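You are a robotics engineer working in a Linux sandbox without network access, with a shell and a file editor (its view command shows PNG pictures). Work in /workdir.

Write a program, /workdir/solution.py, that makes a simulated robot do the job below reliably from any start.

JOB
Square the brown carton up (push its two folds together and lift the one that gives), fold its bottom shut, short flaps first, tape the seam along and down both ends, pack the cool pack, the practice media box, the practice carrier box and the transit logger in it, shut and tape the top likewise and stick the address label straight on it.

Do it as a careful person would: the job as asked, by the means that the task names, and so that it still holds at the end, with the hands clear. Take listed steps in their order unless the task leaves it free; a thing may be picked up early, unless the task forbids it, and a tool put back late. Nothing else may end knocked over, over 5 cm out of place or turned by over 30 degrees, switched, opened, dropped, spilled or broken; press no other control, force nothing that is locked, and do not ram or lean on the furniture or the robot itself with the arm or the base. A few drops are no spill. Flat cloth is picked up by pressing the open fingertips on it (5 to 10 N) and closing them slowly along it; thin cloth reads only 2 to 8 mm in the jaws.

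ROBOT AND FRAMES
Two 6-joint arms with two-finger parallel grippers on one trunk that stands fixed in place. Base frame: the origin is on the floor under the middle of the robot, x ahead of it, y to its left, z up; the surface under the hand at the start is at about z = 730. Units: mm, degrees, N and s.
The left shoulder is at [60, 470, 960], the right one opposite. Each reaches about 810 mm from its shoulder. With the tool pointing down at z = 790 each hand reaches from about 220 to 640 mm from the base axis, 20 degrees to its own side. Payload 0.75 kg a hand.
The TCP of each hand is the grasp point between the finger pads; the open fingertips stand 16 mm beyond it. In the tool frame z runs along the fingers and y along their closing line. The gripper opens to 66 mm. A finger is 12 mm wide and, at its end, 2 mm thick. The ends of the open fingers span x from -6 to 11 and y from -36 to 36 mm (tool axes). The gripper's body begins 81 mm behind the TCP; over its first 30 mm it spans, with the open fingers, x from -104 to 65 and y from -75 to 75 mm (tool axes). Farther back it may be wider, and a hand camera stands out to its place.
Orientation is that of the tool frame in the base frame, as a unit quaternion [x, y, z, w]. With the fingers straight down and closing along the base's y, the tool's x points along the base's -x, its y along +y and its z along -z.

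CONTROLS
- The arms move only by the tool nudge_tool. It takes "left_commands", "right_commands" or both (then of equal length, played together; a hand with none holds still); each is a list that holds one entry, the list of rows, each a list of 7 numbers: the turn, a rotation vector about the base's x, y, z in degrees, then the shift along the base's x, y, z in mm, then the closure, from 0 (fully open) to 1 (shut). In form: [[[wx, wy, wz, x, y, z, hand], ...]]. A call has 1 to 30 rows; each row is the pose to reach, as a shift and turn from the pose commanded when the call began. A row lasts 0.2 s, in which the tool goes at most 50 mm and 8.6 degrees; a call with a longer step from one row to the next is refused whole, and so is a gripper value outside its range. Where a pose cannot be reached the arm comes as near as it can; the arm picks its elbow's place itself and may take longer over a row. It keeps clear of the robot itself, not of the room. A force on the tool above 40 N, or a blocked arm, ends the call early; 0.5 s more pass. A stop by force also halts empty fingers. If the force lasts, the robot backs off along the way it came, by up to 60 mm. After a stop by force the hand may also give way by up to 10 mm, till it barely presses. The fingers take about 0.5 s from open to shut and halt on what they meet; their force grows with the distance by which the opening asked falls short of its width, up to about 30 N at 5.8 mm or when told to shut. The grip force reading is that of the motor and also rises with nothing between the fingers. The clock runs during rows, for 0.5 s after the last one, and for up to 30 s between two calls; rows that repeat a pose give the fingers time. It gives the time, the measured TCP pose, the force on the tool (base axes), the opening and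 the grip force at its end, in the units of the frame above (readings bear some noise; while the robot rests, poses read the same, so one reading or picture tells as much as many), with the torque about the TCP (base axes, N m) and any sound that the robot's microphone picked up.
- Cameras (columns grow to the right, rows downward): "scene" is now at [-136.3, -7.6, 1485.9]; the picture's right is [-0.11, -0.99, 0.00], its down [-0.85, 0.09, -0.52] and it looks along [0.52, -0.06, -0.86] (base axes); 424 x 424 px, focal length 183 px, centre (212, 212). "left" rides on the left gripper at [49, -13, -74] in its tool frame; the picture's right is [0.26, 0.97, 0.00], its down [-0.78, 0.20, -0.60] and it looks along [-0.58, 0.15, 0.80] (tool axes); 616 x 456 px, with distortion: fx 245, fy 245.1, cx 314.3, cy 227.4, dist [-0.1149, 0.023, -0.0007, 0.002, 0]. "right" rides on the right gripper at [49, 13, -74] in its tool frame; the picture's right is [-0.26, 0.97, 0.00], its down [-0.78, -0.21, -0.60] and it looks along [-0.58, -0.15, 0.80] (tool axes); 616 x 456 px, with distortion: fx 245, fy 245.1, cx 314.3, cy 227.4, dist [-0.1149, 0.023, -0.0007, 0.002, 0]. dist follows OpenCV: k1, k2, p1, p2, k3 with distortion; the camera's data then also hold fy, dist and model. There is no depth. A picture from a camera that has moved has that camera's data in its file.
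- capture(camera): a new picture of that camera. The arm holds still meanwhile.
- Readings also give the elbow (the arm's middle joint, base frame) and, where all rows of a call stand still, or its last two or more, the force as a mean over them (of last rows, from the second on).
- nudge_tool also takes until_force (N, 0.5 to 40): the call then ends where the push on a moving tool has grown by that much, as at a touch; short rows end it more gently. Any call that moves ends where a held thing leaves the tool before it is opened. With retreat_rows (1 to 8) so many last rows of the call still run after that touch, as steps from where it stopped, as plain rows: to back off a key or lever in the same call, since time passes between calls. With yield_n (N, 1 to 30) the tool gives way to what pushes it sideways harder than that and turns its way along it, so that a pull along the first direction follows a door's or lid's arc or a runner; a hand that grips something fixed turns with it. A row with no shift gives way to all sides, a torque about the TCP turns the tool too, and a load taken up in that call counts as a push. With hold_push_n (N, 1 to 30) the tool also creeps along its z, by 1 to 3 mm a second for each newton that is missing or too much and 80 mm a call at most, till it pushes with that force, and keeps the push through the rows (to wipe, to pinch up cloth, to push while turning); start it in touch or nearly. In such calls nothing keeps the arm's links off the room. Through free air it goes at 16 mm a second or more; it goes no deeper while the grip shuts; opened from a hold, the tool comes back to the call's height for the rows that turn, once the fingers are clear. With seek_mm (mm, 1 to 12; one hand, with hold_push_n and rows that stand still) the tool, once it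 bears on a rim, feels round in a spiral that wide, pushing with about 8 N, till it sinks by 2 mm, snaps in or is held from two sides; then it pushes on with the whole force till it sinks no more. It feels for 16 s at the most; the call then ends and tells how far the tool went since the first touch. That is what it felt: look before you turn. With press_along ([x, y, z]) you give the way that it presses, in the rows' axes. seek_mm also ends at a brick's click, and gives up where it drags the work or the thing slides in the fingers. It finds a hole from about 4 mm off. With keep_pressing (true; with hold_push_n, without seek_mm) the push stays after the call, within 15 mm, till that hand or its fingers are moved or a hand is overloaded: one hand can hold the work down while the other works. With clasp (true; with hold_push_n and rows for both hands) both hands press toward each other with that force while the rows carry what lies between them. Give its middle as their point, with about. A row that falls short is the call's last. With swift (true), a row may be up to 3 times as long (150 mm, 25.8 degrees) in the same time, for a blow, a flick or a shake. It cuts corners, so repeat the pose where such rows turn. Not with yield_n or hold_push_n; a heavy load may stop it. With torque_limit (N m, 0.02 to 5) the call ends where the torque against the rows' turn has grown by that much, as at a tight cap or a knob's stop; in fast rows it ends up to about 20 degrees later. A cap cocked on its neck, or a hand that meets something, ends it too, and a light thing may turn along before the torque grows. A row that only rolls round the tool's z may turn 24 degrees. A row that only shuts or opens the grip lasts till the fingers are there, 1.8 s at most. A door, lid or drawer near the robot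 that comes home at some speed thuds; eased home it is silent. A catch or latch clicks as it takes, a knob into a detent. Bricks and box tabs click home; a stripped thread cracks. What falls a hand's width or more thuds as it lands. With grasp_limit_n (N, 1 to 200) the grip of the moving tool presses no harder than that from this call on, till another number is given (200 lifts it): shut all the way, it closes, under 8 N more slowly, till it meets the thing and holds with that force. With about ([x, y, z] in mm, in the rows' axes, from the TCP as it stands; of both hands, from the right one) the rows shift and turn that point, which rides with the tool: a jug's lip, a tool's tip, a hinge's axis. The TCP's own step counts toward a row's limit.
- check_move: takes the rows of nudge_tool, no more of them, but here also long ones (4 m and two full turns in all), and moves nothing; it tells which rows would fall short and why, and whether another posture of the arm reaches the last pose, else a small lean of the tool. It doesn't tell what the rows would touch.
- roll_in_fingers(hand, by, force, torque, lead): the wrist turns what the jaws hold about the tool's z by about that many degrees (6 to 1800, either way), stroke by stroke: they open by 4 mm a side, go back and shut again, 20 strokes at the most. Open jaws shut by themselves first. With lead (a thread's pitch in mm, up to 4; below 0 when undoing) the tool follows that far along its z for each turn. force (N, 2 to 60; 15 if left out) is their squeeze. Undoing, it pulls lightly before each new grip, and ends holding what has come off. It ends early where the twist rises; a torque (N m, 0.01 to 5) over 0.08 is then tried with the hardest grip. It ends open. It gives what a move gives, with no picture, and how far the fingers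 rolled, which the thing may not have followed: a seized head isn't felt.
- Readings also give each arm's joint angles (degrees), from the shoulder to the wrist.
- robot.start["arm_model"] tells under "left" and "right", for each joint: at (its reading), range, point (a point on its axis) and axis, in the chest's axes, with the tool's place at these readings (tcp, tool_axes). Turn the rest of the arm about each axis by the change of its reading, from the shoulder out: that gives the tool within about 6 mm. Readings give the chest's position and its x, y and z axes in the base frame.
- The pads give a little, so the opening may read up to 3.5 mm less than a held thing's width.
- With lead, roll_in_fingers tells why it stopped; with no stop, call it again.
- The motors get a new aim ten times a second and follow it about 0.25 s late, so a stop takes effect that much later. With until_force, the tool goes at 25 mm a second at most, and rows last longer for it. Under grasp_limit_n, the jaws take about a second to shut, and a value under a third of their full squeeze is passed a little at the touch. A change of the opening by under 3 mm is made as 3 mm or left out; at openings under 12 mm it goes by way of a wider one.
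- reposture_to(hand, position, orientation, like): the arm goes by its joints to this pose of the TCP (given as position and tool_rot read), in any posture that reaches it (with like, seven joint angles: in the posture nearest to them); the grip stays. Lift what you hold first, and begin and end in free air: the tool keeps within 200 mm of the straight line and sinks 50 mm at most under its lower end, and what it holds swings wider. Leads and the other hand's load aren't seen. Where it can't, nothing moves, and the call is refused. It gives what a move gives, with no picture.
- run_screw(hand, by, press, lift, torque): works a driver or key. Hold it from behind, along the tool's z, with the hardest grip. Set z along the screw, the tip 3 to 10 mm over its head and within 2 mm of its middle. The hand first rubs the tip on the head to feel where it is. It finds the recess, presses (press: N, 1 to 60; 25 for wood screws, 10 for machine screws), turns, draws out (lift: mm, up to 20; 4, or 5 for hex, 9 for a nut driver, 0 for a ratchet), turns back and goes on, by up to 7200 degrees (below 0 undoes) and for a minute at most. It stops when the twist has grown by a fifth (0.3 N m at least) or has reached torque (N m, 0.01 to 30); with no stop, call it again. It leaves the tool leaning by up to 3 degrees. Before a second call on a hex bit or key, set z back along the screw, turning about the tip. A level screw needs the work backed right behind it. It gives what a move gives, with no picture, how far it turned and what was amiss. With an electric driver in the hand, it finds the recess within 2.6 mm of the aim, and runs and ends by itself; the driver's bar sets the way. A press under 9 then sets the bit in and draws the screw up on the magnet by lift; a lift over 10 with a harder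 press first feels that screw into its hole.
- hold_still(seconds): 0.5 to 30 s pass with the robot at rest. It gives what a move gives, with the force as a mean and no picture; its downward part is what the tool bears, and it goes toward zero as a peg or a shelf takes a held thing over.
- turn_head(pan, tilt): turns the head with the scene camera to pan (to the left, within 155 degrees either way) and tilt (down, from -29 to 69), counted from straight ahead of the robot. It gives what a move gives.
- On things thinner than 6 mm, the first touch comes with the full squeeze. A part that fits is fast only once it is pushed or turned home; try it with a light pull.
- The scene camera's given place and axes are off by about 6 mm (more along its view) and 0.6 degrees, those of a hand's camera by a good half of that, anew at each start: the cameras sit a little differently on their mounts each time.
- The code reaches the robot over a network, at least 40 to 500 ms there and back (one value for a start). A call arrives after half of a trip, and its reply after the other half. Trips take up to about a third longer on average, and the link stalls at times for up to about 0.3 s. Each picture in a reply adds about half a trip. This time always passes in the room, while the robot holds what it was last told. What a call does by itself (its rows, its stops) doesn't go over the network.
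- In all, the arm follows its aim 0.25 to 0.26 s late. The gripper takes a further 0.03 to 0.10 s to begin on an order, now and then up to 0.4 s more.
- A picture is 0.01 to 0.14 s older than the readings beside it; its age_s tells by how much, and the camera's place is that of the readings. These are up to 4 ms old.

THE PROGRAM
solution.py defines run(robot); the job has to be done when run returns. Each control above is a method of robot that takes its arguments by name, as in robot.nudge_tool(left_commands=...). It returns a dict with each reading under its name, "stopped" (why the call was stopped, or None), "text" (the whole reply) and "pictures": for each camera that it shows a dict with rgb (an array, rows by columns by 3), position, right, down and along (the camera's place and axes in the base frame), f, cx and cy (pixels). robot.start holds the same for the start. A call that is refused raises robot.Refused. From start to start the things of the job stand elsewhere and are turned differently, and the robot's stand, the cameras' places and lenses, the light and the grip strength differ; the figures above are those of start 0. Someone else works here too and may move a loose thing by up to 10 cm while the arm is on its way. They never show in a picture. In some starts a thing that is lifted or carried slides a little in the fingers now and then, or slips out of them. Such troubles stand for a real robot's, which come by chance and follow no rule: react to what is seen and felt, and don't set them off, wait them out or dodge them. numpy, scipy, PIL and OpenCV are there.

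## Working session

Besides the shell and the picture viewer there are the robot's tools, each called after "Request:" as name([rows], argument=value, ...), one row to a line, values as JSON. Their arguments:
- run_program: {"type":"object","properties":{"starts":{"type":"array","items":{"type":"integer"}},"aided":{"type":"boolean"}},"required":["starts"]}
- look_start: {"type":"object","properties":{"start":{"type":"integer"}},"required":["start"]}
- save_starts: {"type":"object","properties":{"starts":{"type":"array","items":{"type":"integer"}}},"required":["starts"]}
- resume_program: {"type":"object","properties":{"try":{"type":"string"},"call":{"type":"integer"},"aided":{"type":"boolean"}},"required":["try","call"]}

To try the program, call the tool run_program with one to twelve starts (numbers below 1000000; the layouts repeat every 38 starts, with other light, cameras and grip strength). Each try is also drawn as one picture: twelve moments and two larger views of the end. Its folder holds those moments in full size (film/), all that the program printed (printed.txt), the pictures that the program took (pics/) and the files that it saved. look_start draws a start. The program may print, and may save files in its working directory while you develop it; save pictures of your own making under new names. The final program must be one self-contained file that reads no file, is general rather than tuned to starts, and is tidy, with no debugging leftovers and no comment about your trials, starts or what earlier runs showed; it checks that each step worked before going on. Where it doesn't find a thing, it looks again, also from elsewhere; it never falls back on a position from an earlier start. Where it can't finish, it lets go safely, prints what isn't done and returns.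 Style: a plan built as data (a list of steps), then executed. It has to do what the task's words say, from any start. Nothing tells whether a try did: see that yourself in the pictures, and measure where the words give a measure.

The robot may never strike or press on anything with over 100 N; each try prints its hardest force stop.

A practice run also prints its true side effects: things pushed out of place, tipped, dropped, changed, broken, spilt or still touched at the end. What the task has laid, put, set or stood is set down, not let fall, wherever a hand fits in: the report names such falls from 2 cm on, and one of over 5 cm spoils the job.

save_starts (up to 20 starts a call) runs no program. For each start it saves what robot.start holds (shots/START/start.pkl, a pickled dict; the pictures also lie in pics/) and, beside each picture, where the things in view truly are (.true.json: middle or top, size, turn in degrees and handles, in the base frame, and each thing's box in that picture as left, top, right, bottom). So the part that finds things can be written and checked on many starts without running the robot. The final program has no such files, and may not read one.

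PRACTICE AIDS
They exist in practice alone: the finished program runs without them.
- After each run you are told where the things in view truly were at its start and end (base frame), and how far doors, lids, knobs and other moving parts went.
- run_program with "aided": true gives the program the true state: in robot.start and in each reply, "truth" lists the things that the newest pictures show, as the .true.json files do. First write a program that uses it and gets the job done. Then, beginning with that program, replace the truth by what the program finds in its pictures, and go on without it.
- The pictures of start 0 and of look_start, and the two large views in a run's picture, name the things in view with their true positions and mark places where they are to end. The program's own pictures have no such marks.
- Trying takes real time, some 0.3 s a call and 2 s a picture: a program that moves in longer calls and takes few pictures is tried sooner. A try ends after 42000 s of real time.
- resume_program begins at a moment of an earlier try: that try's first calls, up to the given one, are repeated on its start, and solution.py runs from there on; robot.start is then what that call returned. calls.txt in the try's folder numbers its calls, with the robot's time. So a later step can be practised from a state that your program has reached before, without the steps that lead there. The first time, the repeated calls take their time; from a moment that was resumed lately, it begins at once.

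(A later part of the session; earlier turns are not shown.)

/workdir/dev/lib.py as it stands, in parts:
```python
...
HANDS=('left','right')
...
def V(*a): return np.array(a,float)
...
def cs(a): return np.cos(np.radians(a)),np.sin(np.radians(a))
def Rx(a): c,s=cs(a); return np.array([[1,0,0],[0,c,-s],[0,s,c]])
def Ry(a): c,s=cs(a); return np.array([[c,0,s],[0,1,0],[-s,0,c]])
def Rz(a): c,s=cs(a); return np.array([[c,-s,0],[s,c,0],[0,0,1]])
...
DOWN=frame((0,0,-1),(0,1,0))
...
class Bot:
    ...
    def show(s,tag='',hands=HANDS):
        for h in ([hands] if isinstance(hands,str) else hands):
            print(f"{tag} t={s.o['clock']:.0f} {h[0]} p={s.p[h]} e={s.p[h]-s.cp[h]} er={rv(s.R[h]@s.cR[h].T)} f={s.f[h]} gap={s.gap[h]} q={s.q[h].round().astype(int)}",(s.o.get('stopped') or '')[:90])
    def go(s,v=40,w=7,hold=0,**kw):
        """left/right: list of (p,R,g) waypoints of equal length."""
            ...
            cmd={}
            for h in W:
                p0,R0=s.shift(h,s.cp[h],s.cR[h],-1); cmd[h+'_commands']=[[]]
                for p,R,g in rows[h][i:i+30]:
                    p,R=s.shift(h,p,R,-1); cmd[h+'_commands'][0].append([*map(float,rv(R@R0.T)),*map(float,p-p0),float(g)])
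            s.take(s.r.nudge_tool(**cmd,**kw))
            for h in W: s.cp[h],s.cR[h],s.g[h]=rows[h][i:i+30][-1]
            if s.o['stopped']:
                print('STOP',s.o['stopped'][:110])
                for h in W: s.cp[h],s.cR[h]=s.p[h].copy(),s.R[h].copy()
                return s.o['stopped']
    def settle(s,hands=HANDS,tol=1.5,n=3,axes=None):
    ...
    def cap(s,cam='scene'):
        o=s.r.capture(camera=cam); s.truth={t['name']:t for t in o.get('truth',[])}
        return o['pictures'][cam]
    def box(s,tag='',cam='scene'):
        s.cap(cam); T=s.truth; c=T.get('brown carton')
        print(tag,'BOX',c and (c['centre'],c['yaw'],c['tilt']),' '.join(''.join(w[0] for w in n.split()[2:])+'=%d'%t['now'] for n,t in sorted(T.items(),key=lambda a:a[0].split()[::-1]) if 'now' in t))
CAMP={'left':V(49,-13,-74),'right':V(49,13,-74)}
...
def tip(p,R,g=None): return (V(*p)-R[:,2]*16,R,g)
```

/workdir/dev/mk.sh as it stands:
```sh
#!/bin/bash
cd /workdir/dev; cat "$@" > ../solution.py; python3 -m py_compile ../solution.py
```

Request:
run_program(starts=[3], aided=true)

```text
start 3: the program ran to its end; ended at 42 s after 24 calls; force stops 0; side effects: course cool is still touched; picture: runs/009_start3/film.png
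truly, at the start (base frame, mm): brown carton middle [420.0, -15.0, 732.0], turned -90.0 degrees; cool pack middle [367.0, 174.0, 742.0], turned 162.0 degrees; brown carton inside top [375.0, -15.0, 808.0], turned -90.0 degrees; practice media box middle [363.0, 392.0, 749.0], turned -106.0 degrees; practice carrier box middle [549.0, 256.0, 743.0], turned -108.0 degrees; transit logger middle [432.0, 276.0, 739.0], turned 107.0 degrees; address label middle [375.0, -535.0, 806.0], turned -90.0 degrees; brown carton back bottom flap middle [331.0, -165.0, 741.0], turned to 0.0 degrees (shut 90.0, open 0.0); brown carton back wall middle [420.0, -165.0, 741.0], turned to 178.0 degrees (shut 90.0, open 0.0); brown carton front bottom flap middle [331.0, -15.0, 732.0], turned to 0.0 degrees (shut 90.0, open 0.0); brown carton left bottom flap middle [335.0, 20.0, 738.0], turned to 0.0 degrees (shut 90.0, open 0.0); brown carton left wall middle [420.0, 20.0, 738.0], turned to 2.0 degrees (shut 90.0, open 0.0); brown carton back top flap middle [509.0, -165.0, 741.0], turned to 0.0 degrees (shut 90.0, open 0.0); brown carton front top flap middle [509.0, -15.0, 732.0], turned to 0.0 degrees (shut 90.0, open 0.0); brown carton left top flap middle [505.0, 20.0, 738.0], turned to 0.0 degrees (shut 90.0, open 0.0); blue tape gun middle [444.0, -391.0, 759.0], turned 10.0 degrees
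truly, at the end (base frame, mm): cool pack middle [374.0, 187.0, 742.0], turned 167.0 degrees; brown carton inside top [399.0, 14.0, 808.0], turned -88.0 degrees; practice media box middle [363.0, 392.0, 749.0], turned -106.0 degrees; practice carrier box middle [549.0, 256.0, 743.0], turned -108.0 degrees; transit logger middle [432.0, 276.0, 739.0], turned 107.0 degrees; address label middle [375.0, -535.0, 806.0], turned -90.0 degrees; brown carton left wall middle [442.0, 51.0, 738.0], turned to 2.0 degrees (shut 90.0, open 0.0); blue tape gun middle [444.0, -391.0, 759.0], turned 10.0 degrees; brown carton left bottom flap middle [357.0, 47.0, 738.0], turned to 0.1 degrees (shut 90.0, open 0.0); brown carton left top flap middle [527.0, 54.0, 738.0], turned to 0.2 degrees (shut 90.0, open 0.0); brown carton front bottom flap middle [355.0, 12.0, 732.0], turned to 0.1 degrees (shut 90.0, open 0.0); label feeder middle [401.0, -535.0, 767.0], turned -90.0 degrees; brown carton right wall middle [451.0, -170.0, 734.0], turned to 2.0 degrees (shut 90.0, open 0.0); brown carton right bottom flap middle [366.0, -173.0, 734.0], turned to -0.0 degrees (shut 90.0, open 0.0); brown carton right top flap middle [536.0, -166.0, 734.0], turned to -0.0 degrees (shut 90.0, open 0.0); brown carton back wall middle [450.0, -134.0, 741.0], turned to 178.0 degrees (shut 90.0, open 0.0)
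truly, parts that move: brown carton back bottom flap turns from 90 (shut) to 0 (open) degrees: 0 at the start, 0 to 0 on the way, 0 at the end; brown carton back wall turns from 90 (shut) to 0 (open) degrees: 178 at the start, 178 to 178 on the way, 178 at the end; brown carton front bottom flap turns from 90 (shut) to 0 (open) degrees: 0 at the start, 0 to 0.1 on the way, 0.1 at the end; brown carton left bottom flap turns from 90 (shut) to 0 (open) degrees: 0 at the start, 0 to 0.1 on the way, 0.1 at the end; brown carton left wall turns from 90 (shut) to 0 (open) degrees: 2 at the start, 2 to 2 on the way, 2 at the end; brown carton back top flap turns from 90 (shut) to 0 (open) degrees: 0 at the start, 0 to 0 on the way, 0 at the end; brown carton front top flap turns from 90 (shut) to 0 (open) degrees: 0 at the start, 0 to 0 on the way, 0 at the end; brown carton left top flap turns from 90 (shut) to 0 (open) degrees: 0 at the start, 0 to 0.2 on the way, 0.2 at the end
STOP stopped in row 6 (left hand): the force on the tool changed by as much as was asked; the commanded pose now li
left tip [420.3 112.5 732.3]
STOP stopped in row 10 (right hand): the force on the tool changed by as much as was asked; the commanded pose now 
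right tip [ 416.5 -295.8  730. ]
f t=15 l p=[424.9 113.4 748.3] e=[4.9 7.4 3.2] er=[-0.1 -0.4  0.5] f=[-7.   8.8  7.4] gap=66.0 q=[35 42 96 47 35 87] 
f t=15 r p=[ 425.9 -277.   747.6] e=[  5.9 -24.7   0.7] er=[-1.   0.4 -0.1] f=[ -6.  -14.2   6.7] gap=66.0 q=[ 26  34 107   8  36 106] 
 BOX ([425.0, -2.0, 732.0], -89.0, 0) bbf=0 fbf=0 lbf=0 btf=0 ftf=0 ltf=0 bw=178 lw=2
8 t=17 r p=[ 425.8 -274.2  752.3] e=[  5.8 -22.1 -10.8] er=[-1.3  0.9 -0.3] f=[ 5.7 -6.5 -6.3] gap=66.0 q=[ 25  33 108  15  36 100] 
 BOX ([426.0, 0.0, 733.0], -89.0, 1) bbf=0 fbf=0 lbf=0 btf=0 ftf=0 ltf=0 bw=178 lw=2
20 t=19 r p=[ 428.  -272.6  777.4] e=[  8.  -25.2 -10.6] er=[-1.9  0.8 -0.2] f=[  7.3 -10.1  -5.2] gap=66.0 q=[ 23  29 109  22  38  92] 
 BOX ([427.0, 2.0, 741.0], -89.0, 5) bbf=0 fbf=0 lbf=0 btf=0 ftf=0 ltf=0 bw=178 lw=2
35 t=21 r p=[ 433.7 -267.   805.4] e=[ 13.7 -32.8 -10.8] er=[-2.1 -0.3 -0.3] f=[  4.8 -14.   -1.5] gap=66.0 q=[ 20  26 110  32  40  83] 
 BOX ([431.0, 6.0, 750.0], -89.0, 10) bbf=0 fbf=0 lbf=0 btf=0 ftf=0 ltf=0 bw=178 lw=2
50 t=24 r p=[ 440.6 -258.2  828.3] e=[ 20.6 -44.1 -10.9] er=[-2.5 -1.2 -1.7] f=[  3.9 -21.6   2.2] gap=66.0 q=[ 18  24 110  42  42  75] 
 BOX ([436.0, 13.0, 757.0], -88.0, 13) bbf=0 fbf=0 lbf=0 btf=0 ftf=0 ltf=0 bw=178 lw=2
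STOP stopped in row 7 (right hand): the arm was blocked (hand on something outside); the commanded pose is now the 
65 t=27 r p=[ 448.6 -246.3  846.4] e=[0. 0. 0.] er=[0. 0. 0.] f=[-1.2 -0.5  1. ] gap=66.0 q=[ 17  24 110  52  44  69] stopped in row 7 (right hand): the arm was blocked (hand on something outside); the comman
 BOX ([443.0, 22.0, 764.0], -88.0, 17) bbf=0 fbf=0 lbf=0 btf=0 ftf=0 ltf=0 bw=178 lw=2
rel BOX None fbf=0 lbf=0 rbf=0 ltf=0 rtf=0 bw=178 lw=2 rw=2
rel BOX None fbf=0 lbf=0 rbf=0 ltf=0 rtf=0 bw=178 lw=2 rw=2
```

```bash
cd /workdir/dev; cat > e6.py <<'EOF'
def run(robot):
    b=Bot(robot)
    b.go(left=(V(350,250,950),DOWN),right=(V(350,-300,950),DOWN))
    # shove the cool pack and the carton to the left
    b.go(left=[tip((367,118,850),DOWN,1),tip((367,118,742),DOWN),tip((367,230,742),DOWN),tip((367,220,900),DOWN,0)],v=15)
    R0=Rz(-90)@DOWN
    b.go(right=[tip((420,-298,850),R0),tip((420,-298,750),R0)]); b.settle('right'); b.go(right=[tip((420,-298,730),R0),tip((420,-255,730),R0),tip((420,-265,830),R0)],v=8)
    for name,tl,tr,zl,zr,who,push in (('A',18,18,0,0,'right',30),('B',0,0,0,0,'right',30),('C',33,33,3,8,'right',30),('D',18,18,0,0,'left',30),('E',0,30,0,0,'right',30),('F',30,0,0,0,'right',30),('G',0,30,0,0,'left',30)):
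        b.cap(); t=b.truth['brown carton inside']; Ry_=Rz(t['yaw']+90); c=V(*t['top'][:2],0)+Ry_@V(45,0,0)
        W=lambda y,z:c+Ry_@V(0,y,z)
        R={'left':Ry_@Rx(-tl)@Rz(90)@DOWN,'right':Ry_@Rx(tr)@Rz(-90)@DOWN}; Y0={'left':130,'right':-280}; sg={'left':-1,'right':1}
        b.go(**{h:[tip(W(Y0[h],800),R[h]),tip(W(Y0[h],745),R[h])] for h in HANDS}); b.settle()
        z={}
        for h in HANDS:
            b.go(**{h:(b.cp[h]-Z*25,)},until_force=5,v=3); z[h]=b.p[h][2]+b.R[h][2,2]*16
        z['left']+=zl; z['right']+=zr
        b.go(**{h:tip(W(Y0[h]+sg[h]*8,z[h]),R[h]) for h in HANDS},v=4); b.settle(axes=V(1,0,1))
        b.go(**{h:(b.cp[h]+sg[h]*Ry_@Y*push,) for h in HANDS},v=4)
        print(name,z,b.f); b.box(name)
        for dz in (12,20):
            b.go(**{who:(b.cp[who]+Z*dz,)},v=3); b.box(name)
        print(b.f)
        b.go(**{h:(b.p[h]-sg[h]*Ry_@Y*25,) for h in HANDS},v=6)
        b.go(**{h:(b.cp[h]+Z*60,) for h in HANDS})
EOF
sed -i "s/print('STOP',s.o\['stopped'\]\[:110\])/'changed by as much' in s.o['stopped'] or print('STOP',s.o['stopped'][:90])/" lib.py
python3 - <<'EOF'
s=open('/workdir/dev/lib.py').read()
s=s.replace("if 'now' in t))","if 'now' in t and (t['now']>1 or t['now']<-1)))")
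open('/workdir/dev/lib.py','w').write(s)
EOF
./mk.sh lib.py e6.py
```

```text
(no output)
```

Request:
run_program(starts=[3], aided=true)

```text
start 3: the program ran to its end; ended at 182 s after 132 calls; force stops 1, the hardest at 40 N; side effects: none; picture: runs/010_start3/film.png
truly, at the start (base frame, mm): brown carton middle [420.0, -15.0, 732.0], turned -90.0 degrees; cool pack middle [367.0, 174.0, 742.0], turned 162.0 degrees; brown carton inside top [375.0, -15.0, 808.0], turned -90.0 degrees; practice media box middle [363.0, 392.0, 749.0], turned -106.0 degrees; practice carrier box middle [549.0, 256.0, 743.0], turned -108.0 degrees; transit logger middle [432.0, 276.0, 739.0], turned 107.0 degrees; address label middle [375.0, -535.0, 806.0], turned -90.0 degrees; brown carton back bottom flap middle [331.0, -165.0, 741.0], turned to 0.0 degrees (shut 90.0, open 0.0); brown carton back wall middle [420.0, -165.0, 741.0], turned to 178.0 degrees (shut 90.0, open 0.0); brown carton front bottom flap middle [331.0, -15.0, 732.0], turned to 0.0 degrees (shut 90.0, open 0.0); brown carton left bottom flap middle [335.0, 20.0, 738.0], turned to 0.0 degrees (shut 90.0, open 0.0); brown carton left wall middle [420.0, 20.0, 738.0], turned to 2.0 degrees (shut 90.0, open 0.0); brown carton back top flap middle [509.0, -165.0, 741.0], turned to 0.0 degrees (shut 90.0, open 0.0); brown carton front top flap middle [509.0, -15.0, 732.0], turned to 0.0 degrees (shut 90.0, open 0.0); brown carton left top flap middle [505.0, 20.0, 738.0], turned to 0.0 degrees (shut 90.0, open 0.0); blue tape gun middle [444.0, -391.0, 759.0], turned 10.0 degrees
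truly, at the end (base frame, mm): brown carton middle [441.0, -20.0, 732.0], turned -84.0 degrees; cool pack middle [389.0, 278.0, 742.0], turned 127.0 degrees; brown carton inside top [396.0, -25.0, 808.0], turned -84.0 degrees; practice media box middle [363.0, 392.0, 749.0], turned -106.0 degrees; practice carrier box middle [549.0, 256.0, 743.0], turned -108.0 degrees; transit logger middle [441.0, 295.0, 739.0], turned 118.0 degrees; address label middle [375.0, -535.0, 806.0], turned -90.0 degrees; blue tape gun middle [444.0, -390.0, 759.0], turned 10.0 degrees; brown carton back wall middle [455.0, -170.0, 741.0], turned to 178.0 degrees (shut 90.0, open 0.0); brown carton left wall middle [437.0, 14.0, 738.0], turned to 2.0 degrees (shut 90.0, open 0.0); brown carton back bottom flap middle [367.0, -178.0, 741.0], turned to -0.0 degrees (shut 90.0, open 0.0); brown carton left bottom flap middle [353.0, 6.0, 738.0], turned to 0.1 degrees (shut 90.0, open 0.0); brown carton back top flap middle [544.0, -161.0, 741.0], turned to -0.3 degrees (shut 90.0, open 0.0); brown carton left top flap middle [522.0, 23.0, 739.0], turned to -0.4 degrees (shut 90.0, open 0.0); brown carton front bottom flap middle [352.0, -29.0, 732.0], turned to 0.0 degrees (shut 90.0, open 0.0); label feeder middle [401.0, -535.0, 767.0], turned -90.0 degrees
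truly, parts that move: brown carton back bottom flap turns from 90 (shut) to 0 (open) degrees: 0 at the start, 0 to 0.1 on the way, -0 at the end; brown carton back wall turns from 90 (shut) to 0 (open) degrees: 178 at the start, 178 to 178 on the way, 178 at the end; brown carton front bottom flap turns from 90 (shut) to 0 (open) degrees: 0 at the start, 0 to 0 on the way, 0 at the end; brown carton left bottom flap turns from 90 (shut) to 0 (open) degrees: 0 at the start, 0 to 0.1 on the way, 0.1 at the end; brown carton left wall turns from 90 (shut) to 0 (open) degrees: 2 at the start, 2 to 2 on the way, 2 at the end; brown carton back top flap turns from 90 (shut) to 0 (open) degrees: 0 at the start, -0.4 to 0.1 on the way, -0.3 at the end; brown carton front top flap turns from 90 (shut) to 0 (open) degrees: 0 at the start, 0 to 0.8 on the way, 0.7 at the end; brown carton left top flap turns from 90 (shut) to 0 (open) degrees: 0 at the start, -0.4 to 0 on the way, -0.4 at the end
([426.0, 18.0, 737.0], -90.0, 3) bw=178 lw=2
{'left': array([-13.9,  22. ,  17.2]), 'right': array([  1.4, -10.9,  -6.1])}
B {'left': np.float64(729.7278463613221), 'right': np.float64(730.0706987349312)} {'left': array([-14. ,  24.6,  12.2]), 'right': array([-13.9, -18.7,  15. ])}
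B BOX ([433.0, 20.0, 732.0], -90.0, 0) bw=178 lw=2
B BOX ([434.0, 20.0, 732.0], -90.0, 0) bw=178 lw=2
B BOX ([434.0, 19.0, 736.0], -91.0, 2) bw=178 lw=2
{'left': array([-11.4,  20. ,  10.3]), 'right': array([ 1. , -8.8, -5.6])}
C {'left': np.float64(734.0685236875205), 'right': np.float64(754.3489020362157)} {'left': array([-5.2,  3.8,  6.2]), 'right': array([-2.9, -2.1,  1.4])}
C BOX ([436.0, 9.0, 732.0], -90.0, 0) bw=178 lw=2
C BOX ([436.0, 9.0, 732.0], -90.0, 0) bw=178 lw=2
C BOX ([436.0, 9.0, 732.0], -90.0, 0) bw=178 lw=2
{'left': array([-5.5,  5.3,  6.8]), 'right': array([-0.4,  0.1, -6.1])}
STOP stopped in row 8 (left hand): the force on the tool passed its limit at 40 N (the readings
D {'left': np.float64(730.3819752940132), 'right': np.float64(730.5777680342674)} {'left': array([ 6.3, -4.8, -0.8]), 'right': array([3.4, 0.3, 0.8])}
D BOX ([443.0, 15.0, 732.0], -89.0, 0) bw=178 lw=2
D BOX ([441.0, 15.0, 732.0], -89.0, 0) bw=178 lw=2
D BOX ([441.0, 15.0, 732.0], -89.0, 0) bw=178 lw=2
{'left': array([ 5. , -3.5, -5. ]), 'right': array([ 2.2, -0.9,  4.3])}
E {'left': np.float64(729.554683490583), 'right': np.float64(738.9322758733507)} {'left': array([-17.4,  23.7,  15.9]), 'right': array([ -7.5, -14.5,  11.1])}
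E BOX ([445.0, 18.0, 732.0], -88.0, 0) bw=178 lw=2
E BOX ([446.0, 17.0, 732.0], -89.0, 0) bw=178 lw=2
E BOX ([446.0, 4.0, 732.0], -88.0, 0) bw=178 lw=2
{'left': array([-4. ,  9.1,  6. ]), 'right': array([ 0.1,  1. , -4.8])}
F {'left': np.float64(730.9916657852535), 'right': np.float64(729.8020489660812)} {'left': array([-7. , 18.4,  9.9]), 'right': array([-13.5, -17.2,  13.3])}
F BOX ([443.0, 2.0, 735.0], -86.0, 1) bw=178 lw=2
F BOX ([445.0, 1.0, 735.0], -87.0, 1) bw=178 lw=2
F BOX ([445.0, 2.0, 741.0], -87.0, 2) bw=178 lw=2
{'left': array([-5.5, 14. ,  8.8]), 'right': array([ 2.4, -8. , -6.1])}
G {'left': np.float64(729.1319977577539), 'right': np.float64(740.011847343496)} {'left': array([-8.1, 16.8,  8.1]), 'right': array([-4.3, -5.4,  8.1])}
G BOX ([450.0, -5.0, 732.0], -87.0, 0) bw=178 lw=2
G BOX ([447.0, -9.0, 732.0], -86.0, 0) bw=178 lw=2
G BOX ([441.0, -18.0, 733.0], -84.0, 1) bw=178 lw=2
{'left': array([ 0.7, -0.5, -4.8]), 'right': array([-0.9, -0.1,  2.4])}
```

```bash
cd /workdir/dev; cat > e6.py <<'EOF'
def run(robot):
    b=Bot(robot)
    b.go(left=(V(350,250,950),DOWN),right=(V(350,-300,950),DOWN))
    b.go(left=[tip((367,118,850),DOWN,1),tip((367,118,742),DOWN),tip((367,250,742),DOWN),tip((367,240,900),DOWN,0)],v=15)
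    R0=Rz(-90)@DOWN
    b.go(right=[tip((420,-298,850),R0),tip((420,-298,750),R0)]); b.settle('right'); b.go(right=[tip((420,-298,730),R0),tip((420,-235,730),R0),tip((420,-245,830),R0)],v=8)
    tl=tr=22
    for zl,zr in ((0,2),(0,4),(0,6),(0,8),(2,3),(2,5),(2,7),(4,4),(4,7)):
        name=f'{zl},{zr}'
        b.cap(); t=b.truth['brown carton inside']; Ry_=Rz(t['yaw']+90); c=V(*t['top'][:2],0)+Ry_@V(45,0,0)
        W=lambda y,z:c+Ry_@V(0,y,z)
        R={'left':Ry_@Rx(-tl)@Rz(90)@DOWN,'right':Ry_@Rx(tr)@Rz(-90)@DOWN}; Y0={'left':130,'right':-280}; sg={'left':-1,'right':1}
        b.go(**{h:[tip(W(Y0[h],800),R[h]),tip(W(Y0[h],745),R[h])] for h in HANDS}); b.settle()
        z={}; tz=lambda h:b.p[h][2]+b.R[h][2,2]*16
        for h in HANDS:
            b.go(**{h:(b.cp[h]-Z*25,)},until_force=5,v=3); z[h]=tz(h)
        z0=dict(z); z['left']+=zl; z['right']+=zr
        b.go(**{h:tip(W(Y0[h]+sg[h]*4,z[h]+2),R[h]) for h in HANDS},v=4)
        for h in HANDS: b.cp[h]=b.cp[h]-2*Z
        b.settle(tol=.8,axes=V(1,0,1))
        b.go(**{h:(b.cp[h]+sg[h]*Ry_@Y*14,) for h in HANDS},v=4); b.settle(tol=.8,axes=V(0,0,1),n=2)
        b.go(**{h:(b.cp[h]+sg[h]*Ry_@Y*18,) for h in HANDS},v=4)
        msg=f"{name} {V(*[tz(h)-z0[h] for h in HANDS])} {b.f['left'][1]} {b.f['right'][1]}"
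        b.go(right=(b.cp['right']+Z*28,),v=2); b.box(msg)
        if b.truth.get('brown carton back wall',{}).get('now',178)<175: return
        b.go(**{h:(b.p[h]-sg[h]*Ry_@Y*25,) for h in HANDS},v=6)
        b.go(**{h:(b.cp[h]+Z*60,) for h in HANDS})
EOF
./mk.sh lib.py e6.py
```

```text
(no output)
```

Request:
run_program(starts=[3], aided=true)

```text
start 3: the program ran to its end; ended at 244 s after 174 calls; force stops 0; side effects: none; picture: runs/011_start3/film.png
truly, at the start (base frame, mm): brown carton middle [420.0, -15.0, 732.0], turned -90.0 degrees; cool pack middle [367.0, 174.0, 742.0], turned 162.0 degrees; brown carton inside top [375.0, -15.0, 808.0], turned -90.0 degrees; practice media box middle [363.0, 392.0, 749.0], turned -106.0 degrees; practice carrier box middle [549.0, 256.0, 743.0], turned -108.0 degrees; transit logger middle [432.0, 276.0, 739.0], turned 107.0 degrees; address label middle [375.0, -535.0, 806.0], turned -90.0 degrees; brown carton back bottom flap middle [331.0, -165.0, 741.0], turned to 0.0 degrees (shut 90.0, open 0.0); brown carton back wall middle [420.0, -165.0, 741.0], turned to 178.0 degrees (shut 90.0, open 0.0); brown carton front bottom flap middle [331.0, -15.0, 732.0], turned to 0.0 degrees (shut 90.0, open 0.0); brown carton left bottom flap middle [335.0, 20.0, 738.0], turned to 0.0 degrees (shut 90.0, open 0.0); brown carton left wall middle [420.0, 20.0, 738.0], turned to 2.0 degrees (shut 90.0, open 0.0); brown carton back top flap middle [509.0, -165.0, 741.0], turned to 0.0 degrees (shut 90.0, open 0.0); brown carton front top flap middle [509.0, -15.0, 732.0], turned to 0.0 degrees (shut 90.0, open 0.0); brown carton left top flap middle [505.0, 20.0, 738.0], turned to 0.0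 degrees (shut 90.0, open 0.0); blue tape gun middle [444.0, -391.0, 759.0], turned 10.0 degrees
truly, at the end (base frame, mm): brown carton middle [449.0, -45.0, 732.0], turned -88.0 degrees; cool pack middle [394.0, 283.0, 742.0], turned 119.0 degrees; brown carton inside top [404.0, -47.0, 808.0], turned -88.0 degrees; practice media box middle [363.0, 392.0, 749.0], turned -106.0 degrees; practice carrier box middle [549.0, 256.0, 743.0], turned -108.0 degrees; transit logger middle [442.0, 294.0, 739.0], turned 119.0 degrees; address label middle [375.0, -535.0, 806.0], turned -90.0 degrees; brown carton left wall middle [448.0, -10.0, 738.0], turned to 2.0 degrees (shut 90.0, open 0.0); blue tape gun middle [430.0, -421.0, 759.0], turned 12.0 degrees; brown carton left bottom flap middle [363.0, -13.0, 738.0], turned to 0.0 degrees (shut 90.0, open 0.0); brown carton left top flap middle [532.0, -7.0, 738.0], turned to 0.0 degrees (shut 90.0, open 0.0); brown carton front bottom flap middle [360.0, -48.0, 732.0], turned to 0.1 degrees (shut 90.0, open 0.0); brown carton back wall middle [454.0, -195.0, 741.0], turned to 178.0 degrees (shut 90.0, open 0.0); brown carton right top flap middle [541.0, -227.0, 734.0], turned to -0.0 degrees (shut 90.0, open 0.0); brown carton right bottom flap middle [371.0, -233.0, 734.0], turned to -0.0 degrees (shut 90.0, open 0.0); brown carton back top flap middle [543.0, -192.0, 741.0], turned to 0.0 degrees (shut 90.0, open 0.0)
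truly, parts that move: brown carton back bottom flap turns from 90 (shut) to 0 (open) degrees: 0 at the start, 0 to 0 on the way, 0 at the end; brown carton back wall turns from 90 (shut) to 0 (open) degrees: 178 at the start, 177.6 to 178 on the way, 178 at the end; brown carton front bottom flap turns from 90 (shut) to 0 (open) degrees: 0 at the start, 0 to 0.1 on the way, 0.1 at the end; brown carton left bottom flap turns from 90 (shut) to 0 (open) degrees: 0 at the start, 0 to 0 on the way, 0 at the end; brown carton left wall turns from 90 (shut) to 0 (open) degrees: 2 at the start, 2 to 2.4 on the way, 2 at the end; brown carton back top flap turns from 90 (shut) to 0 (open) degrees: 0 at the start, 0 to 0 on the way, 0 at the end; brown carton front top flap turns from 90 (shut) to 0 (open) degrees: 0 at the start, 0 to 0.1 on the way, 0.1 at the end; brown carton left top flap turns from 90 (shut) to 0 (open) degrees: 0 at the start, 0 to 0 on the way, 0 at the end
0,2 [-0.8  3.2] 21.3 -16.2 BOX ([417.0, 35.0, 736.0], -90.0, 2) bw=177 lw=2
0,4 [3.3 8.1] 22.6 -21.5 BOX ([423.0, 22.0, 732.0], -90.0, 0) bw=178 lw=2
0,6 [-0.   9.6] 17.9 -16.0 BOX ([430.0, 4.0, 732.0], -90.0, 0) bw=178 lw=2
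0,8 [ 2.7 12.9] 5.0 -3.0 BOX ([440.0, -8.0, 732.0], -89.0, 0) bw=178 lw=2
2,3 [2.9 8.5] 5.3 -2.4 BOX ([442.0, -24.0, 732.0], -89.0, 0) bw=178 lw=2
2,5 [ 3.4 10.1] 5.9 -1.9 BOX ([447.0, -39.0, 732.0], -88.0, 0) bw=178 lw=2
2,7 [3.2 9.3] 6.3 -2.0 BOX ([448.0, -47.0, 732.0], -88.0, 0) bw=178 lw=2
4,4 [4.6 7.1] 7.0 -0.7 BOX ([449.0, -56.0, 732.0], -88.0, 0) bw=178 lw=2
4,7 [ 4.2 10.8] 6.9 -0.3 BOX ([449.0, -56.0, 732.0], -88.0, 0) bw=178 lw=2
```

```bash
cd /workdir/dev
cat > e7.py <<'EOF'
def run(robot):
    b=Bot(robot); tz=lambda h:b.p[h]+b.R[h][:,2]*16
    RL=Ry(-25)@Rz(-90)@DOWN; RR=Rx(8)@Rz(-90)@DOWN
    b.go(left=[(V(300,100,950),DOWN,1),tip((285,-5,800),RL),tip((285,-5,748),RL)],right=[(V(380,-250,950),DOWN),tip((420,-200,820),RR),tip((420,-200,760),RR)]);  b.settle(); b.show('a')
    for h in HANDS:
        b.go(**{h:(b.cp[h]-Z*30,)},until_force=5,v=3); print(h,tz(h))
    b.go(right=(b.cp['right']-Z*3,)); z=tz('left')[2]
    b.go(left=tip((288,-5,z+7),RL),v=4); b.settle('left',tol=1); b.show('b','left')
    b.go(left=tip((305,-5,z+7),RL),v=3); print(tz('left'),b.f['left']); b.box(); b.cap('left')
    for a in (12,25,40):
        c,s=cs(a); b.go(left=tip((373-68*c,-5,z+7+68*s),RL),v=3); print(tz('left')); b.box()
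    b.cap('left')
    b.go(left=[tip((325,-5,z+20),RL),tip((318,-5,z+10),RL)],v=4); b.box(); b.go(left=(b.cp['left']-Z*20,),until_force=5,v=3); b.go(left=(b.cp['left']-Z*3,)); print(tz('left')); b.box(); b.cap('left')
    b.go(right=[tip((420,-200,790),RR),tip((415,-296,790),RR),tip((415,-296,748),RR)]); b.settle('right'); b.go(right=(b.cp['right']-Z*30,),until_force=5,v=3); z=tz('right')[2]
    b.go(right=tip((420,-268,z+1),RR),v=4); b.show('f'); b.box()
    for th in (8,20,35,50,65):
        c,s=cs(th); b.go(right=tip((420,-125-138*c,730+138*s),Rx(8+th*.5)@Rz(-90)@DOWN),v=5); print(tz('right')); b.box(th)
    b.cap('left'); b.cap('right')
    b.go(right=(b.cp['right']+V(0,-110,20),),v=8); b.box('rel')
    robot.hold_still(seconds=10); b.box('rel')
EOF
./mk.sh lib.py e7.py
```

```text
(no output)
```

Request:
run_program(starts=[3], aided=true)

```text
start 3: the program ran to its end; ended at 70 s after 48 calls; force stops 0; side effects: none; picture: runs/012_start3/film.png
truly, at the start (base frame, mm): brown carton middle [420.0, -15.0, 732.0], turned -90.0 degrees; cool pack middle [367.0, 174.0, 742.0], turned 162.0 degrees; brown carton inside top [375.0, -15.0, 808.0], turned -90.0 degrees; practice media box middle [363.0, 392.0, 749.0], turned -106.0 degrees; practice carrier box middle [549.0, 256.0, 743.0], turned -108.0 degrees; transit logger middle [432.0, 276.0, 739.0], turned 107.0 degrees; address label middle [375.0, -535.0, 806.0], turned -90.0 degrees; brown carton back bottom flap middle [331.0, -165.0, 741.0], turned to 0.0 degrees (shut 90.0, open 0.0); brown carton back wall middle [420.0, -165.0, 741.0], turned to 178.0 degrees (shut 90.0, open 0.0); brown carton front bottom flap middle [331.0, -15.0, 732.0], turned to 0.0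 degrees (shut 90.0, open 0.0); brown carton left bottom flap middle [335.0, 20.0, 738.0], turned to 0.0 degrees (shut 90.0, open 0.0); brown carton left wall middle [420.0, 20.0, 738.0], turned to 2.0 degrees (shut 90.0, open 0.0); brown carton back top flap middle [509.0, -165.0, 741.0], turned to 0.0 degrees (shut 90.0, open 0.0); brown carton front top flap middle [509.0, -15.0, 732.0], turned to 0.0 degrees (shut 90.0, open 0.0); brown carton left top flap middle [505.0, 20.0, 738.0], turned to 0.0 degrees (shut 90.0, open 0.0); blue tape gun middle [444.0, -391.0, 759.0], turned 10.0 degrees
truly, at the end (base frame, mm): cool pack middle [367.0, 174.0, 742.0], turned 162.0 degrees; brown carton inside top [373.0, 9.0, 808.0], turned -89.0 degrees; practice media box middle [363.0, 392.0, 749.0], turned -106.0 degrees; practice carrier box middle [549.0, 256.0, 743.0], turned -108.0 degrees; address label middle [375.0, -535.0, 806.0], turned -90.0 degrees; brown carton front bottom flap middle [329.0, 8.0, 732.0], turned to -0.0 degrees (shut 90.0, open 0.0); brown carton left bottom flap middle [332.0, 43.0, 738.0], turned to 0.0 degrees (shut 90.0, open 0.0); brown carton left wall middle [417.0, 45.0, 738.0], turned to 2.0 degrees (shut 90.0, open 0.0); brown carton back bottom flap middle [331.0, -142.0, 741.0], turned to 0.0 degrees (shut 90.0, open 0.0); blue tape gun middle [444.0, -391.0, 759.0], turned 10.0 degrees; brown carton back wall middle [420.0, -140.0, 741.0], turned to 178.0 degrees (shut 90.0, open 0.0); brown carton right bottom flap middle [336.0, -177.0, 734.0], turned to 0.0 degrees (shut 90.0, open 0.0); brown carton right wall middle [421.0, -176.0, 734.0], turned to 2.0 degrees (shut 90.0, open 0.0); brown carton left top flap middle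 [502.0, 46.0, 738.0], turned to 0.0 degrees (shut 90.0, open 0.0); brown carton front top flap middle [506.0, 11.0, 732.0], turned to 0.0 degrees (shut 90.0, open 0.0); brown carton right top flap middle [506.0, -174.0, 734.0], turned to 0.0 degrees (shut 90.0, open 0.0)
truly, parts that move: brown carton back bottom flap turns from 90 (shut) to 0 (open) degrees: 0 at the start, 0 to 0 on the way, 0 at the end; brown carton back wall turns from 90 (shut) to 0 (open) degrees: 178 at the start, 178 to 178 on the way, 178 at the end; brown carton front bottom flap turns from 90 (shut) to 0 (open) degrees: 0 at the start, 0 to 0 on the way, -0 at the end; brown carton left bottom flap turns from 90 (shut) to 0 (open) degrees: 0 at the start, 0 to 0 on the way, 0 at the end; brown carton left wall turns from 90 (shut) to 0 (open) degrees: 2 at the start, 2 to 2 on the way, 2 at the end; brown carton back top flap turns from 90 (shut) to 0 (open) degrees: 0 at the start, 0 to 0 on the way, 0 at the end; brown carton front top flap turns from 90 (shut) to 0 (open) degrees: 0 at the start, 0 to 0 on the way, 0 at the end; brown carton left top flap turns from 90 (shut) to 0 (open) degrees: 0 at the start, 0 to 0 on the way, 0 at the end
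a t=8 l p=[277.7  -3.4 787. ] e=[-0.5  1.6 24.5] er=[-0.2  1.2 -0.2] f=[ 1.  -0.8  3.3] gap=0.0 q=[ 74  42  83 -31  54   2] 
a t=8 r p=[ 420.7 -202.2  775.2] e=[ 0.7 -0.  -0.7] er=[0.3 0.2 0. ] f=[-3.5 -2.3  1.9] gap=66.0 q=[ 35  33 100   8  42 116] 
left [284.4  -3.5 771.6]
right [ 421.8 -199.8  740. ]
b t=19 l p=[280.9  -2.5 789.1] e=[-0.4  2.5 -3.9] er=[ 0.5 -0.   0.1] f=[-2.4  7.5  1.9] gap=0.0 q=[ 74  43  82 -33  55   3] 
[302.4  -1.4 774.6] [-2.5  6.2  2.8]
 BOX ([420.0, -15.0, 736.0], -90.0, 2) bw=178 lw=2
[301.5   0.8 774.9]
 BOX ([420.0, -15.0, 736.0], -90.0, 2) bw=178 lw=2
[307.3   1.5 786.6]
 BOX ([420.0, -15.0, 736.0], -90.0, 2) bw=178 lw=2
[315.8   0.2 801.1]
 BOX ([420.0, -15.0, 736.0], -90.0, 2) bw=178 lw=2
 BOX ([420.0, -15.0, 736.0], -90.0, 2) bw=178 lw=2
[316.9  -3.1 755.4]
 BOX ([420.0, -15.0, 736.0], -90.0, 2) bw=178 lw=2
f t=43 l p=[310.1  -3.  769.9] e=[-1.1  2.  -3.1] er=[ 0.7  0.3 -0.3] f=[-1.   3.6 -0.1] gap=0.0 q=[ 71  46  79 -32  53   0] 
f t=43 r p=[ 418.5 -272.5  748.5] e=[-1.5 -2.3  1.4] er=[ 0.1  0.  -0.3] f=[-5.1 -3.4  2.4] gap=66.0 q=[ 27  32 109  10  34 105] 
 BOX None bw=178 lw=2
[ 418.  -261.8  743.2]
8 BOX None bw=178 lw=2
[ 419.  -255.3  771.3]
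20 BOX None bw=178 lw=2
[ 418.6 -237.9  802.7]
35 BOX None bw=178 lw=2
[ 416.1 -216.4  825.8]
50 BOX None bw=178 lw=2
[ 417.5 -186.4  846.2]
65 BOX None bw=178 lw=2
rel BOX None bw=178 lw=2
rel BOX None bw=178 lw=2
```

```bash
cd /workdir/dev
cat > e7.py <<'EOF'
def run(robot):
    b=Bot(robot); tz=lambda h:b.p[h]+b.R[h][:,2]*16
    def touch(h,extra=0):
        b.go(**{h:(b.cp[h]-Z*35,)},until_force=5,v=3); z=tz(h)[2]
        if extra: b.go(**{h:(b.cp[h]-Z*extra,)})
        return z
    RL=Ry(-25)@DOWN; RR=Rx(8)@Rz(-90)@DOWN
    b.go(left=[(V(330,150,950),DOWN),tip((400,30,800),DOWN),tip((400,30,760),DOWN)],right=[(V(380,-250,950),DOWN),tip((400,-170,820),DOWN),tip((400,-170,760),DOWN)]);  b.settle()
    print(touch('left',2),touch('right',2))
    b.go(**{h:(b.cp[h]+X*48,) for h in HANDS},v=6); b.go(**{h:(b.cp[h]+Z*40,) for h in HANDS}); b.box()
    t=b.truth['brown carton inside']; Q=Rz(t['yaw']+90); c=V(*t['top'][:2],0)+Q@V(45,0,0); W=lambda x,y,z:c+Q@V(x,y,z); L=lambda h:Q.T@(tz(h)-c); RL=Q@RL; RR=Q@RR
    b.go(left=[tip(W(-142,20,800),RL),tip(W(-142,20,748),RL)],right=[tip(W(0,-120,800),RR),tip(W(0,-120,760),RR)]);  b.settle(); b.show('a','left')
    z=touch('left'); touch('right',2); print(z)
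    b.go(left=tip(W(-138,20,z+6),RL),v=4); b.settle('left',tol=1)
    b.go(left=tip(W(-120,20,z+6),RL),v=3); print(L('left'),b.f['left']); b.box(); b.cap('left')
    for a in (12,25,40):
        c_,s=cs(a); b.go(left=tip(W(-47-68*c_,20,z+6+68*s),RL),v=3); print(L('left')); b.box()
    b.cap('left')
    b.go(left=[tip(W(-95,20,z+25),RL),tip(W(-105,20,z+15),RL)],v=4); b.box(); touch('left',3); print(L('left')); b.box(); b.cap('left')
    b.go(right=[tip(W(0,-120,790),RR),tip(W(0,-282,790),RR),tip(W(0,-282,748),RR)]); b.settle('right'); z=touch('right')
    b.go(right=tip(W(0,-258,z+1),RR),v=4); b.show('f'); b.box()
    for th in (8,20,35,50,65):
        c_,s=cs(th); b.go(right=tip(W(0,-110-140*c_,730+140*s),Q@Rx(8+th*.5)@Rz(-90)@DOWN),v=5); print(L('right')); b.box(th)
    b.cap('left'); b.cap('right')
    b.go(right=(b.cp['right']+V(0,-110,20),),v=8); b.box('rel')
    robot.hold_still(seconds=10); b.box('rel')
EOF
./mk.sh lib.py e7.py
```

```text
(no output)
```

Request:
run_program(starts=[3], aided=true)

```text
start 3: the program ran to its end; ended at 86 s after 59 calls; force stops 0; side effects: course carton left bottom is still touched; picture: runs/013_start3/film.png
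truly, at the start (base frame, mm): brown carton middle [420.0, -15.0, 732.0], turned -90.0 degrees; cool pack middle [367.0, 174.0, 742.0], turned 162.0 degrees; brown carton inside top [375.0, -15.0, 808.0], turned -90.0 degrees; practice media box middle [363.0, 392.0, 749.0], turned -106.0 degrees; practice carrier box middle [549.0, 256.0, 743.0], turned -108.0 degrees; transit logger middle [432.0, 276.0, 739.0], turned 107.0 degrees; address label middle [375.0, -535.0, 806.0], turned -90.0 degrees; brown carton back bottom flap middle [331.0, -165.0, 741.0], turned to 0.0 degrees (shut 90.0, open 0.0); brown carton back wall middle [420.0, -165.0, 741.0], turned to 178.0 degrees (shut 90.0, open 0.0); brown carton front bottom flap middle [331.0, -15.0, 732.0], turned to 0.0 degrees (shut 90.0, open 0.0); brown carton left bottom flap middle [335.0, 20.0, 738.0], turned to 0.0 degrees (shut 90.0, open 0.0); brown carton left wall middle [420.0, 20.0, 738.0], turned to 2.0 degrees (shut 90.0, open 0.0); brown carton back top flap middle [509.0, -165.0, 741.0], turned to 0.0 degrees (shut 90.0, open 0.0); brown carton front top flap middle [509.0, -15.0, 732.0], turned to 0.0 degrees (shut 90.0, open 0.0); brown carton left top flap middle [505.0, 20.0, 738.0], turned to 0.0 degrees (shut 90.0, open 0.0); blue tape gun middle [444.0, -391.0, 759.0], turned 10.0 degrees
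truly, at the end (base frame, mm): cool pack middle [367.0, 174.0, 742.0], turned 162.0 degrees; brown carton inside top [379.0, -6.0, 808.0], turned -87.0 degrees; practice media box middle [363.0, 392.0, 749.0], turned -106.0 degrees; practice carrier box middle [549.0, 256.0, 743.0], turned -108.0 degrees; address label middle [375.0, -535.0, 806.0], turned -90.0 degrees; brown carton front bottom flap middle [335.0, -8.0, 732.0], turned to -0.0 degrees (shut 90.0, open 0.0); brown carton left bottom flap middle [337.0, 27.0, 738.0], turned to 0.4 degrees (shut 90.0, open 0.0); brown carton left wall middle [422.0, 31.0, 738.0], turned to 2.0 degrees (shut 90.0, open 0.0); blue tape gun middle [444.0, -391.0, 759.0], turned 10.0 degrees; brown carton back bottom flap middle [342.0, -158.0, 741.0], turned to 0.0 degrees (shut 90.0, open 0.0); brown carton right wall middle [433.0, -189.0, 734.0], turned to 2.0 degrees (shut 90.0, open 0.0); brown carton left top flap middle [507.0, 35.0, 738.0], turned to 0.0 degrees (shut 90.0, open 0.0); brown carton right bottom flap middle [348.0, -193.0, 734.0], turned to -0.0 degrees (shut 90.0, open 0.0); brown carton back wall middle [431.0, -154.0, 741.0], turned to 178.0 degrees (shut 90.0, open 0.0); brown carton front top flap middle [513.0, 0.0, 732.0], turned to 0.0 degrees (shut 90.0, open 0.0); brown carton right top flap middle [518.0, -185.0, 734.0], turned to -0.0 degrees (shut 90.0, open 0.0)
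truly, parts that move: brown carton back bottom flap turns from 90 (shut) to 0 (open) degrees: 0 at the start, 0 to 0 on the way, 0 at the end; brown carton back wall turns from 90 (shut) to 0 (open) degrees: 178 at the start, 178 to 178 on the way, 178 at the end; brown carton front bottom flap turns from 90 (shut) to 0 (open) degrees: 0 at the start, 0 to 0 on the way, -0 at the end; brown carton left bottom flap turns from 90 (shut) to 0 (open) degrees: 0 at the start, 0 to 0.4 on the way, 0.4 at the end; brown carton left wall turns from 90 (shut) to 0 (open) degrees: 2 at the start, 2 to 2 on the way, 2 at the end; brown carton back top flap turns from 90 (shut) to 0 (open) degrees: 0 at the start, 0 to 0 on the way, 0 at the end; brown carton front top flap turns from 90 (shut) to 0 (open) degrees: 0 at the start, 0 to 0 on the way, 0 at the end; brown carton left top flap turns from 90 (shut) to 0 (open) degrees: 0 at the start, 0 to 0 on the way, 0 at the end
738.7884392977883 742.2350957869697
 BOX ([419.0, -14.0, 732.0], -90.0, 0) bw=178 lw=2
a t=22 l p=[271.9   5.8 761.5] e=[ 0.7 -0.2 -1. ] er=[ 0.1 -0.1  0.1] f=[-1.2  6.2  3.2] gap=66.0 q=[ 75  44  86 -35  50  98] 
731.6527740980719
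[-119.6   19.6  743. ] [-1.1  1.5 -1.6]
 BOX ([420.0, -13.0, 732.0], -90.0, 0) bw=178 lw=2
[-114.9   19.8  749.8]
 BOX None bw=178 lw=2
[-109.5   19.6  764.7]
 BOX None bw=178 lw=2
[-100.2   18.3  778.9]
 BOX None bw=178 lw=2
 BOX None bw=178 lw=2
[-101.2   13.2  741.7]
 BOX None bw=178 lw=2
f t=58 l p=[312.3  -0.  756.2] e=[0.4 0.4 3.1] er=[-0.2  0.   0.2] f=[-2.   3.8  3.4] gap=66.0 q=[ 70  47  82 -35  48  94] 
f t=58 r p=[ 420.3 -286.1  748.1] e=[  0.3 -11.8   1.3] er=[-0.3  0.3 -0.7] f=[-4.3 -6.8  2.1] gap=66.0 q=[ 25  32 110  10  35 104] 
 BOX None bw=178 lw=2
[  -3.3 -256.4  742.7]
8 BOX None bw=178 lw=2
[  -2.3 -242.9  771.6]
20 BOX None bw=178 lw=2
[  -2.2 -226.9  803.1]
35 BOX None bw=178 lw=2
[  -3.7 -203.6  828.6]
50 BOX None bw=178 lw=2
[  -2.8 -173.2  850.3]
65 BOX None bw=178 lw=2
rel BOX None bw=178 lw=2
rel BOX None bw=178 lw=2
```

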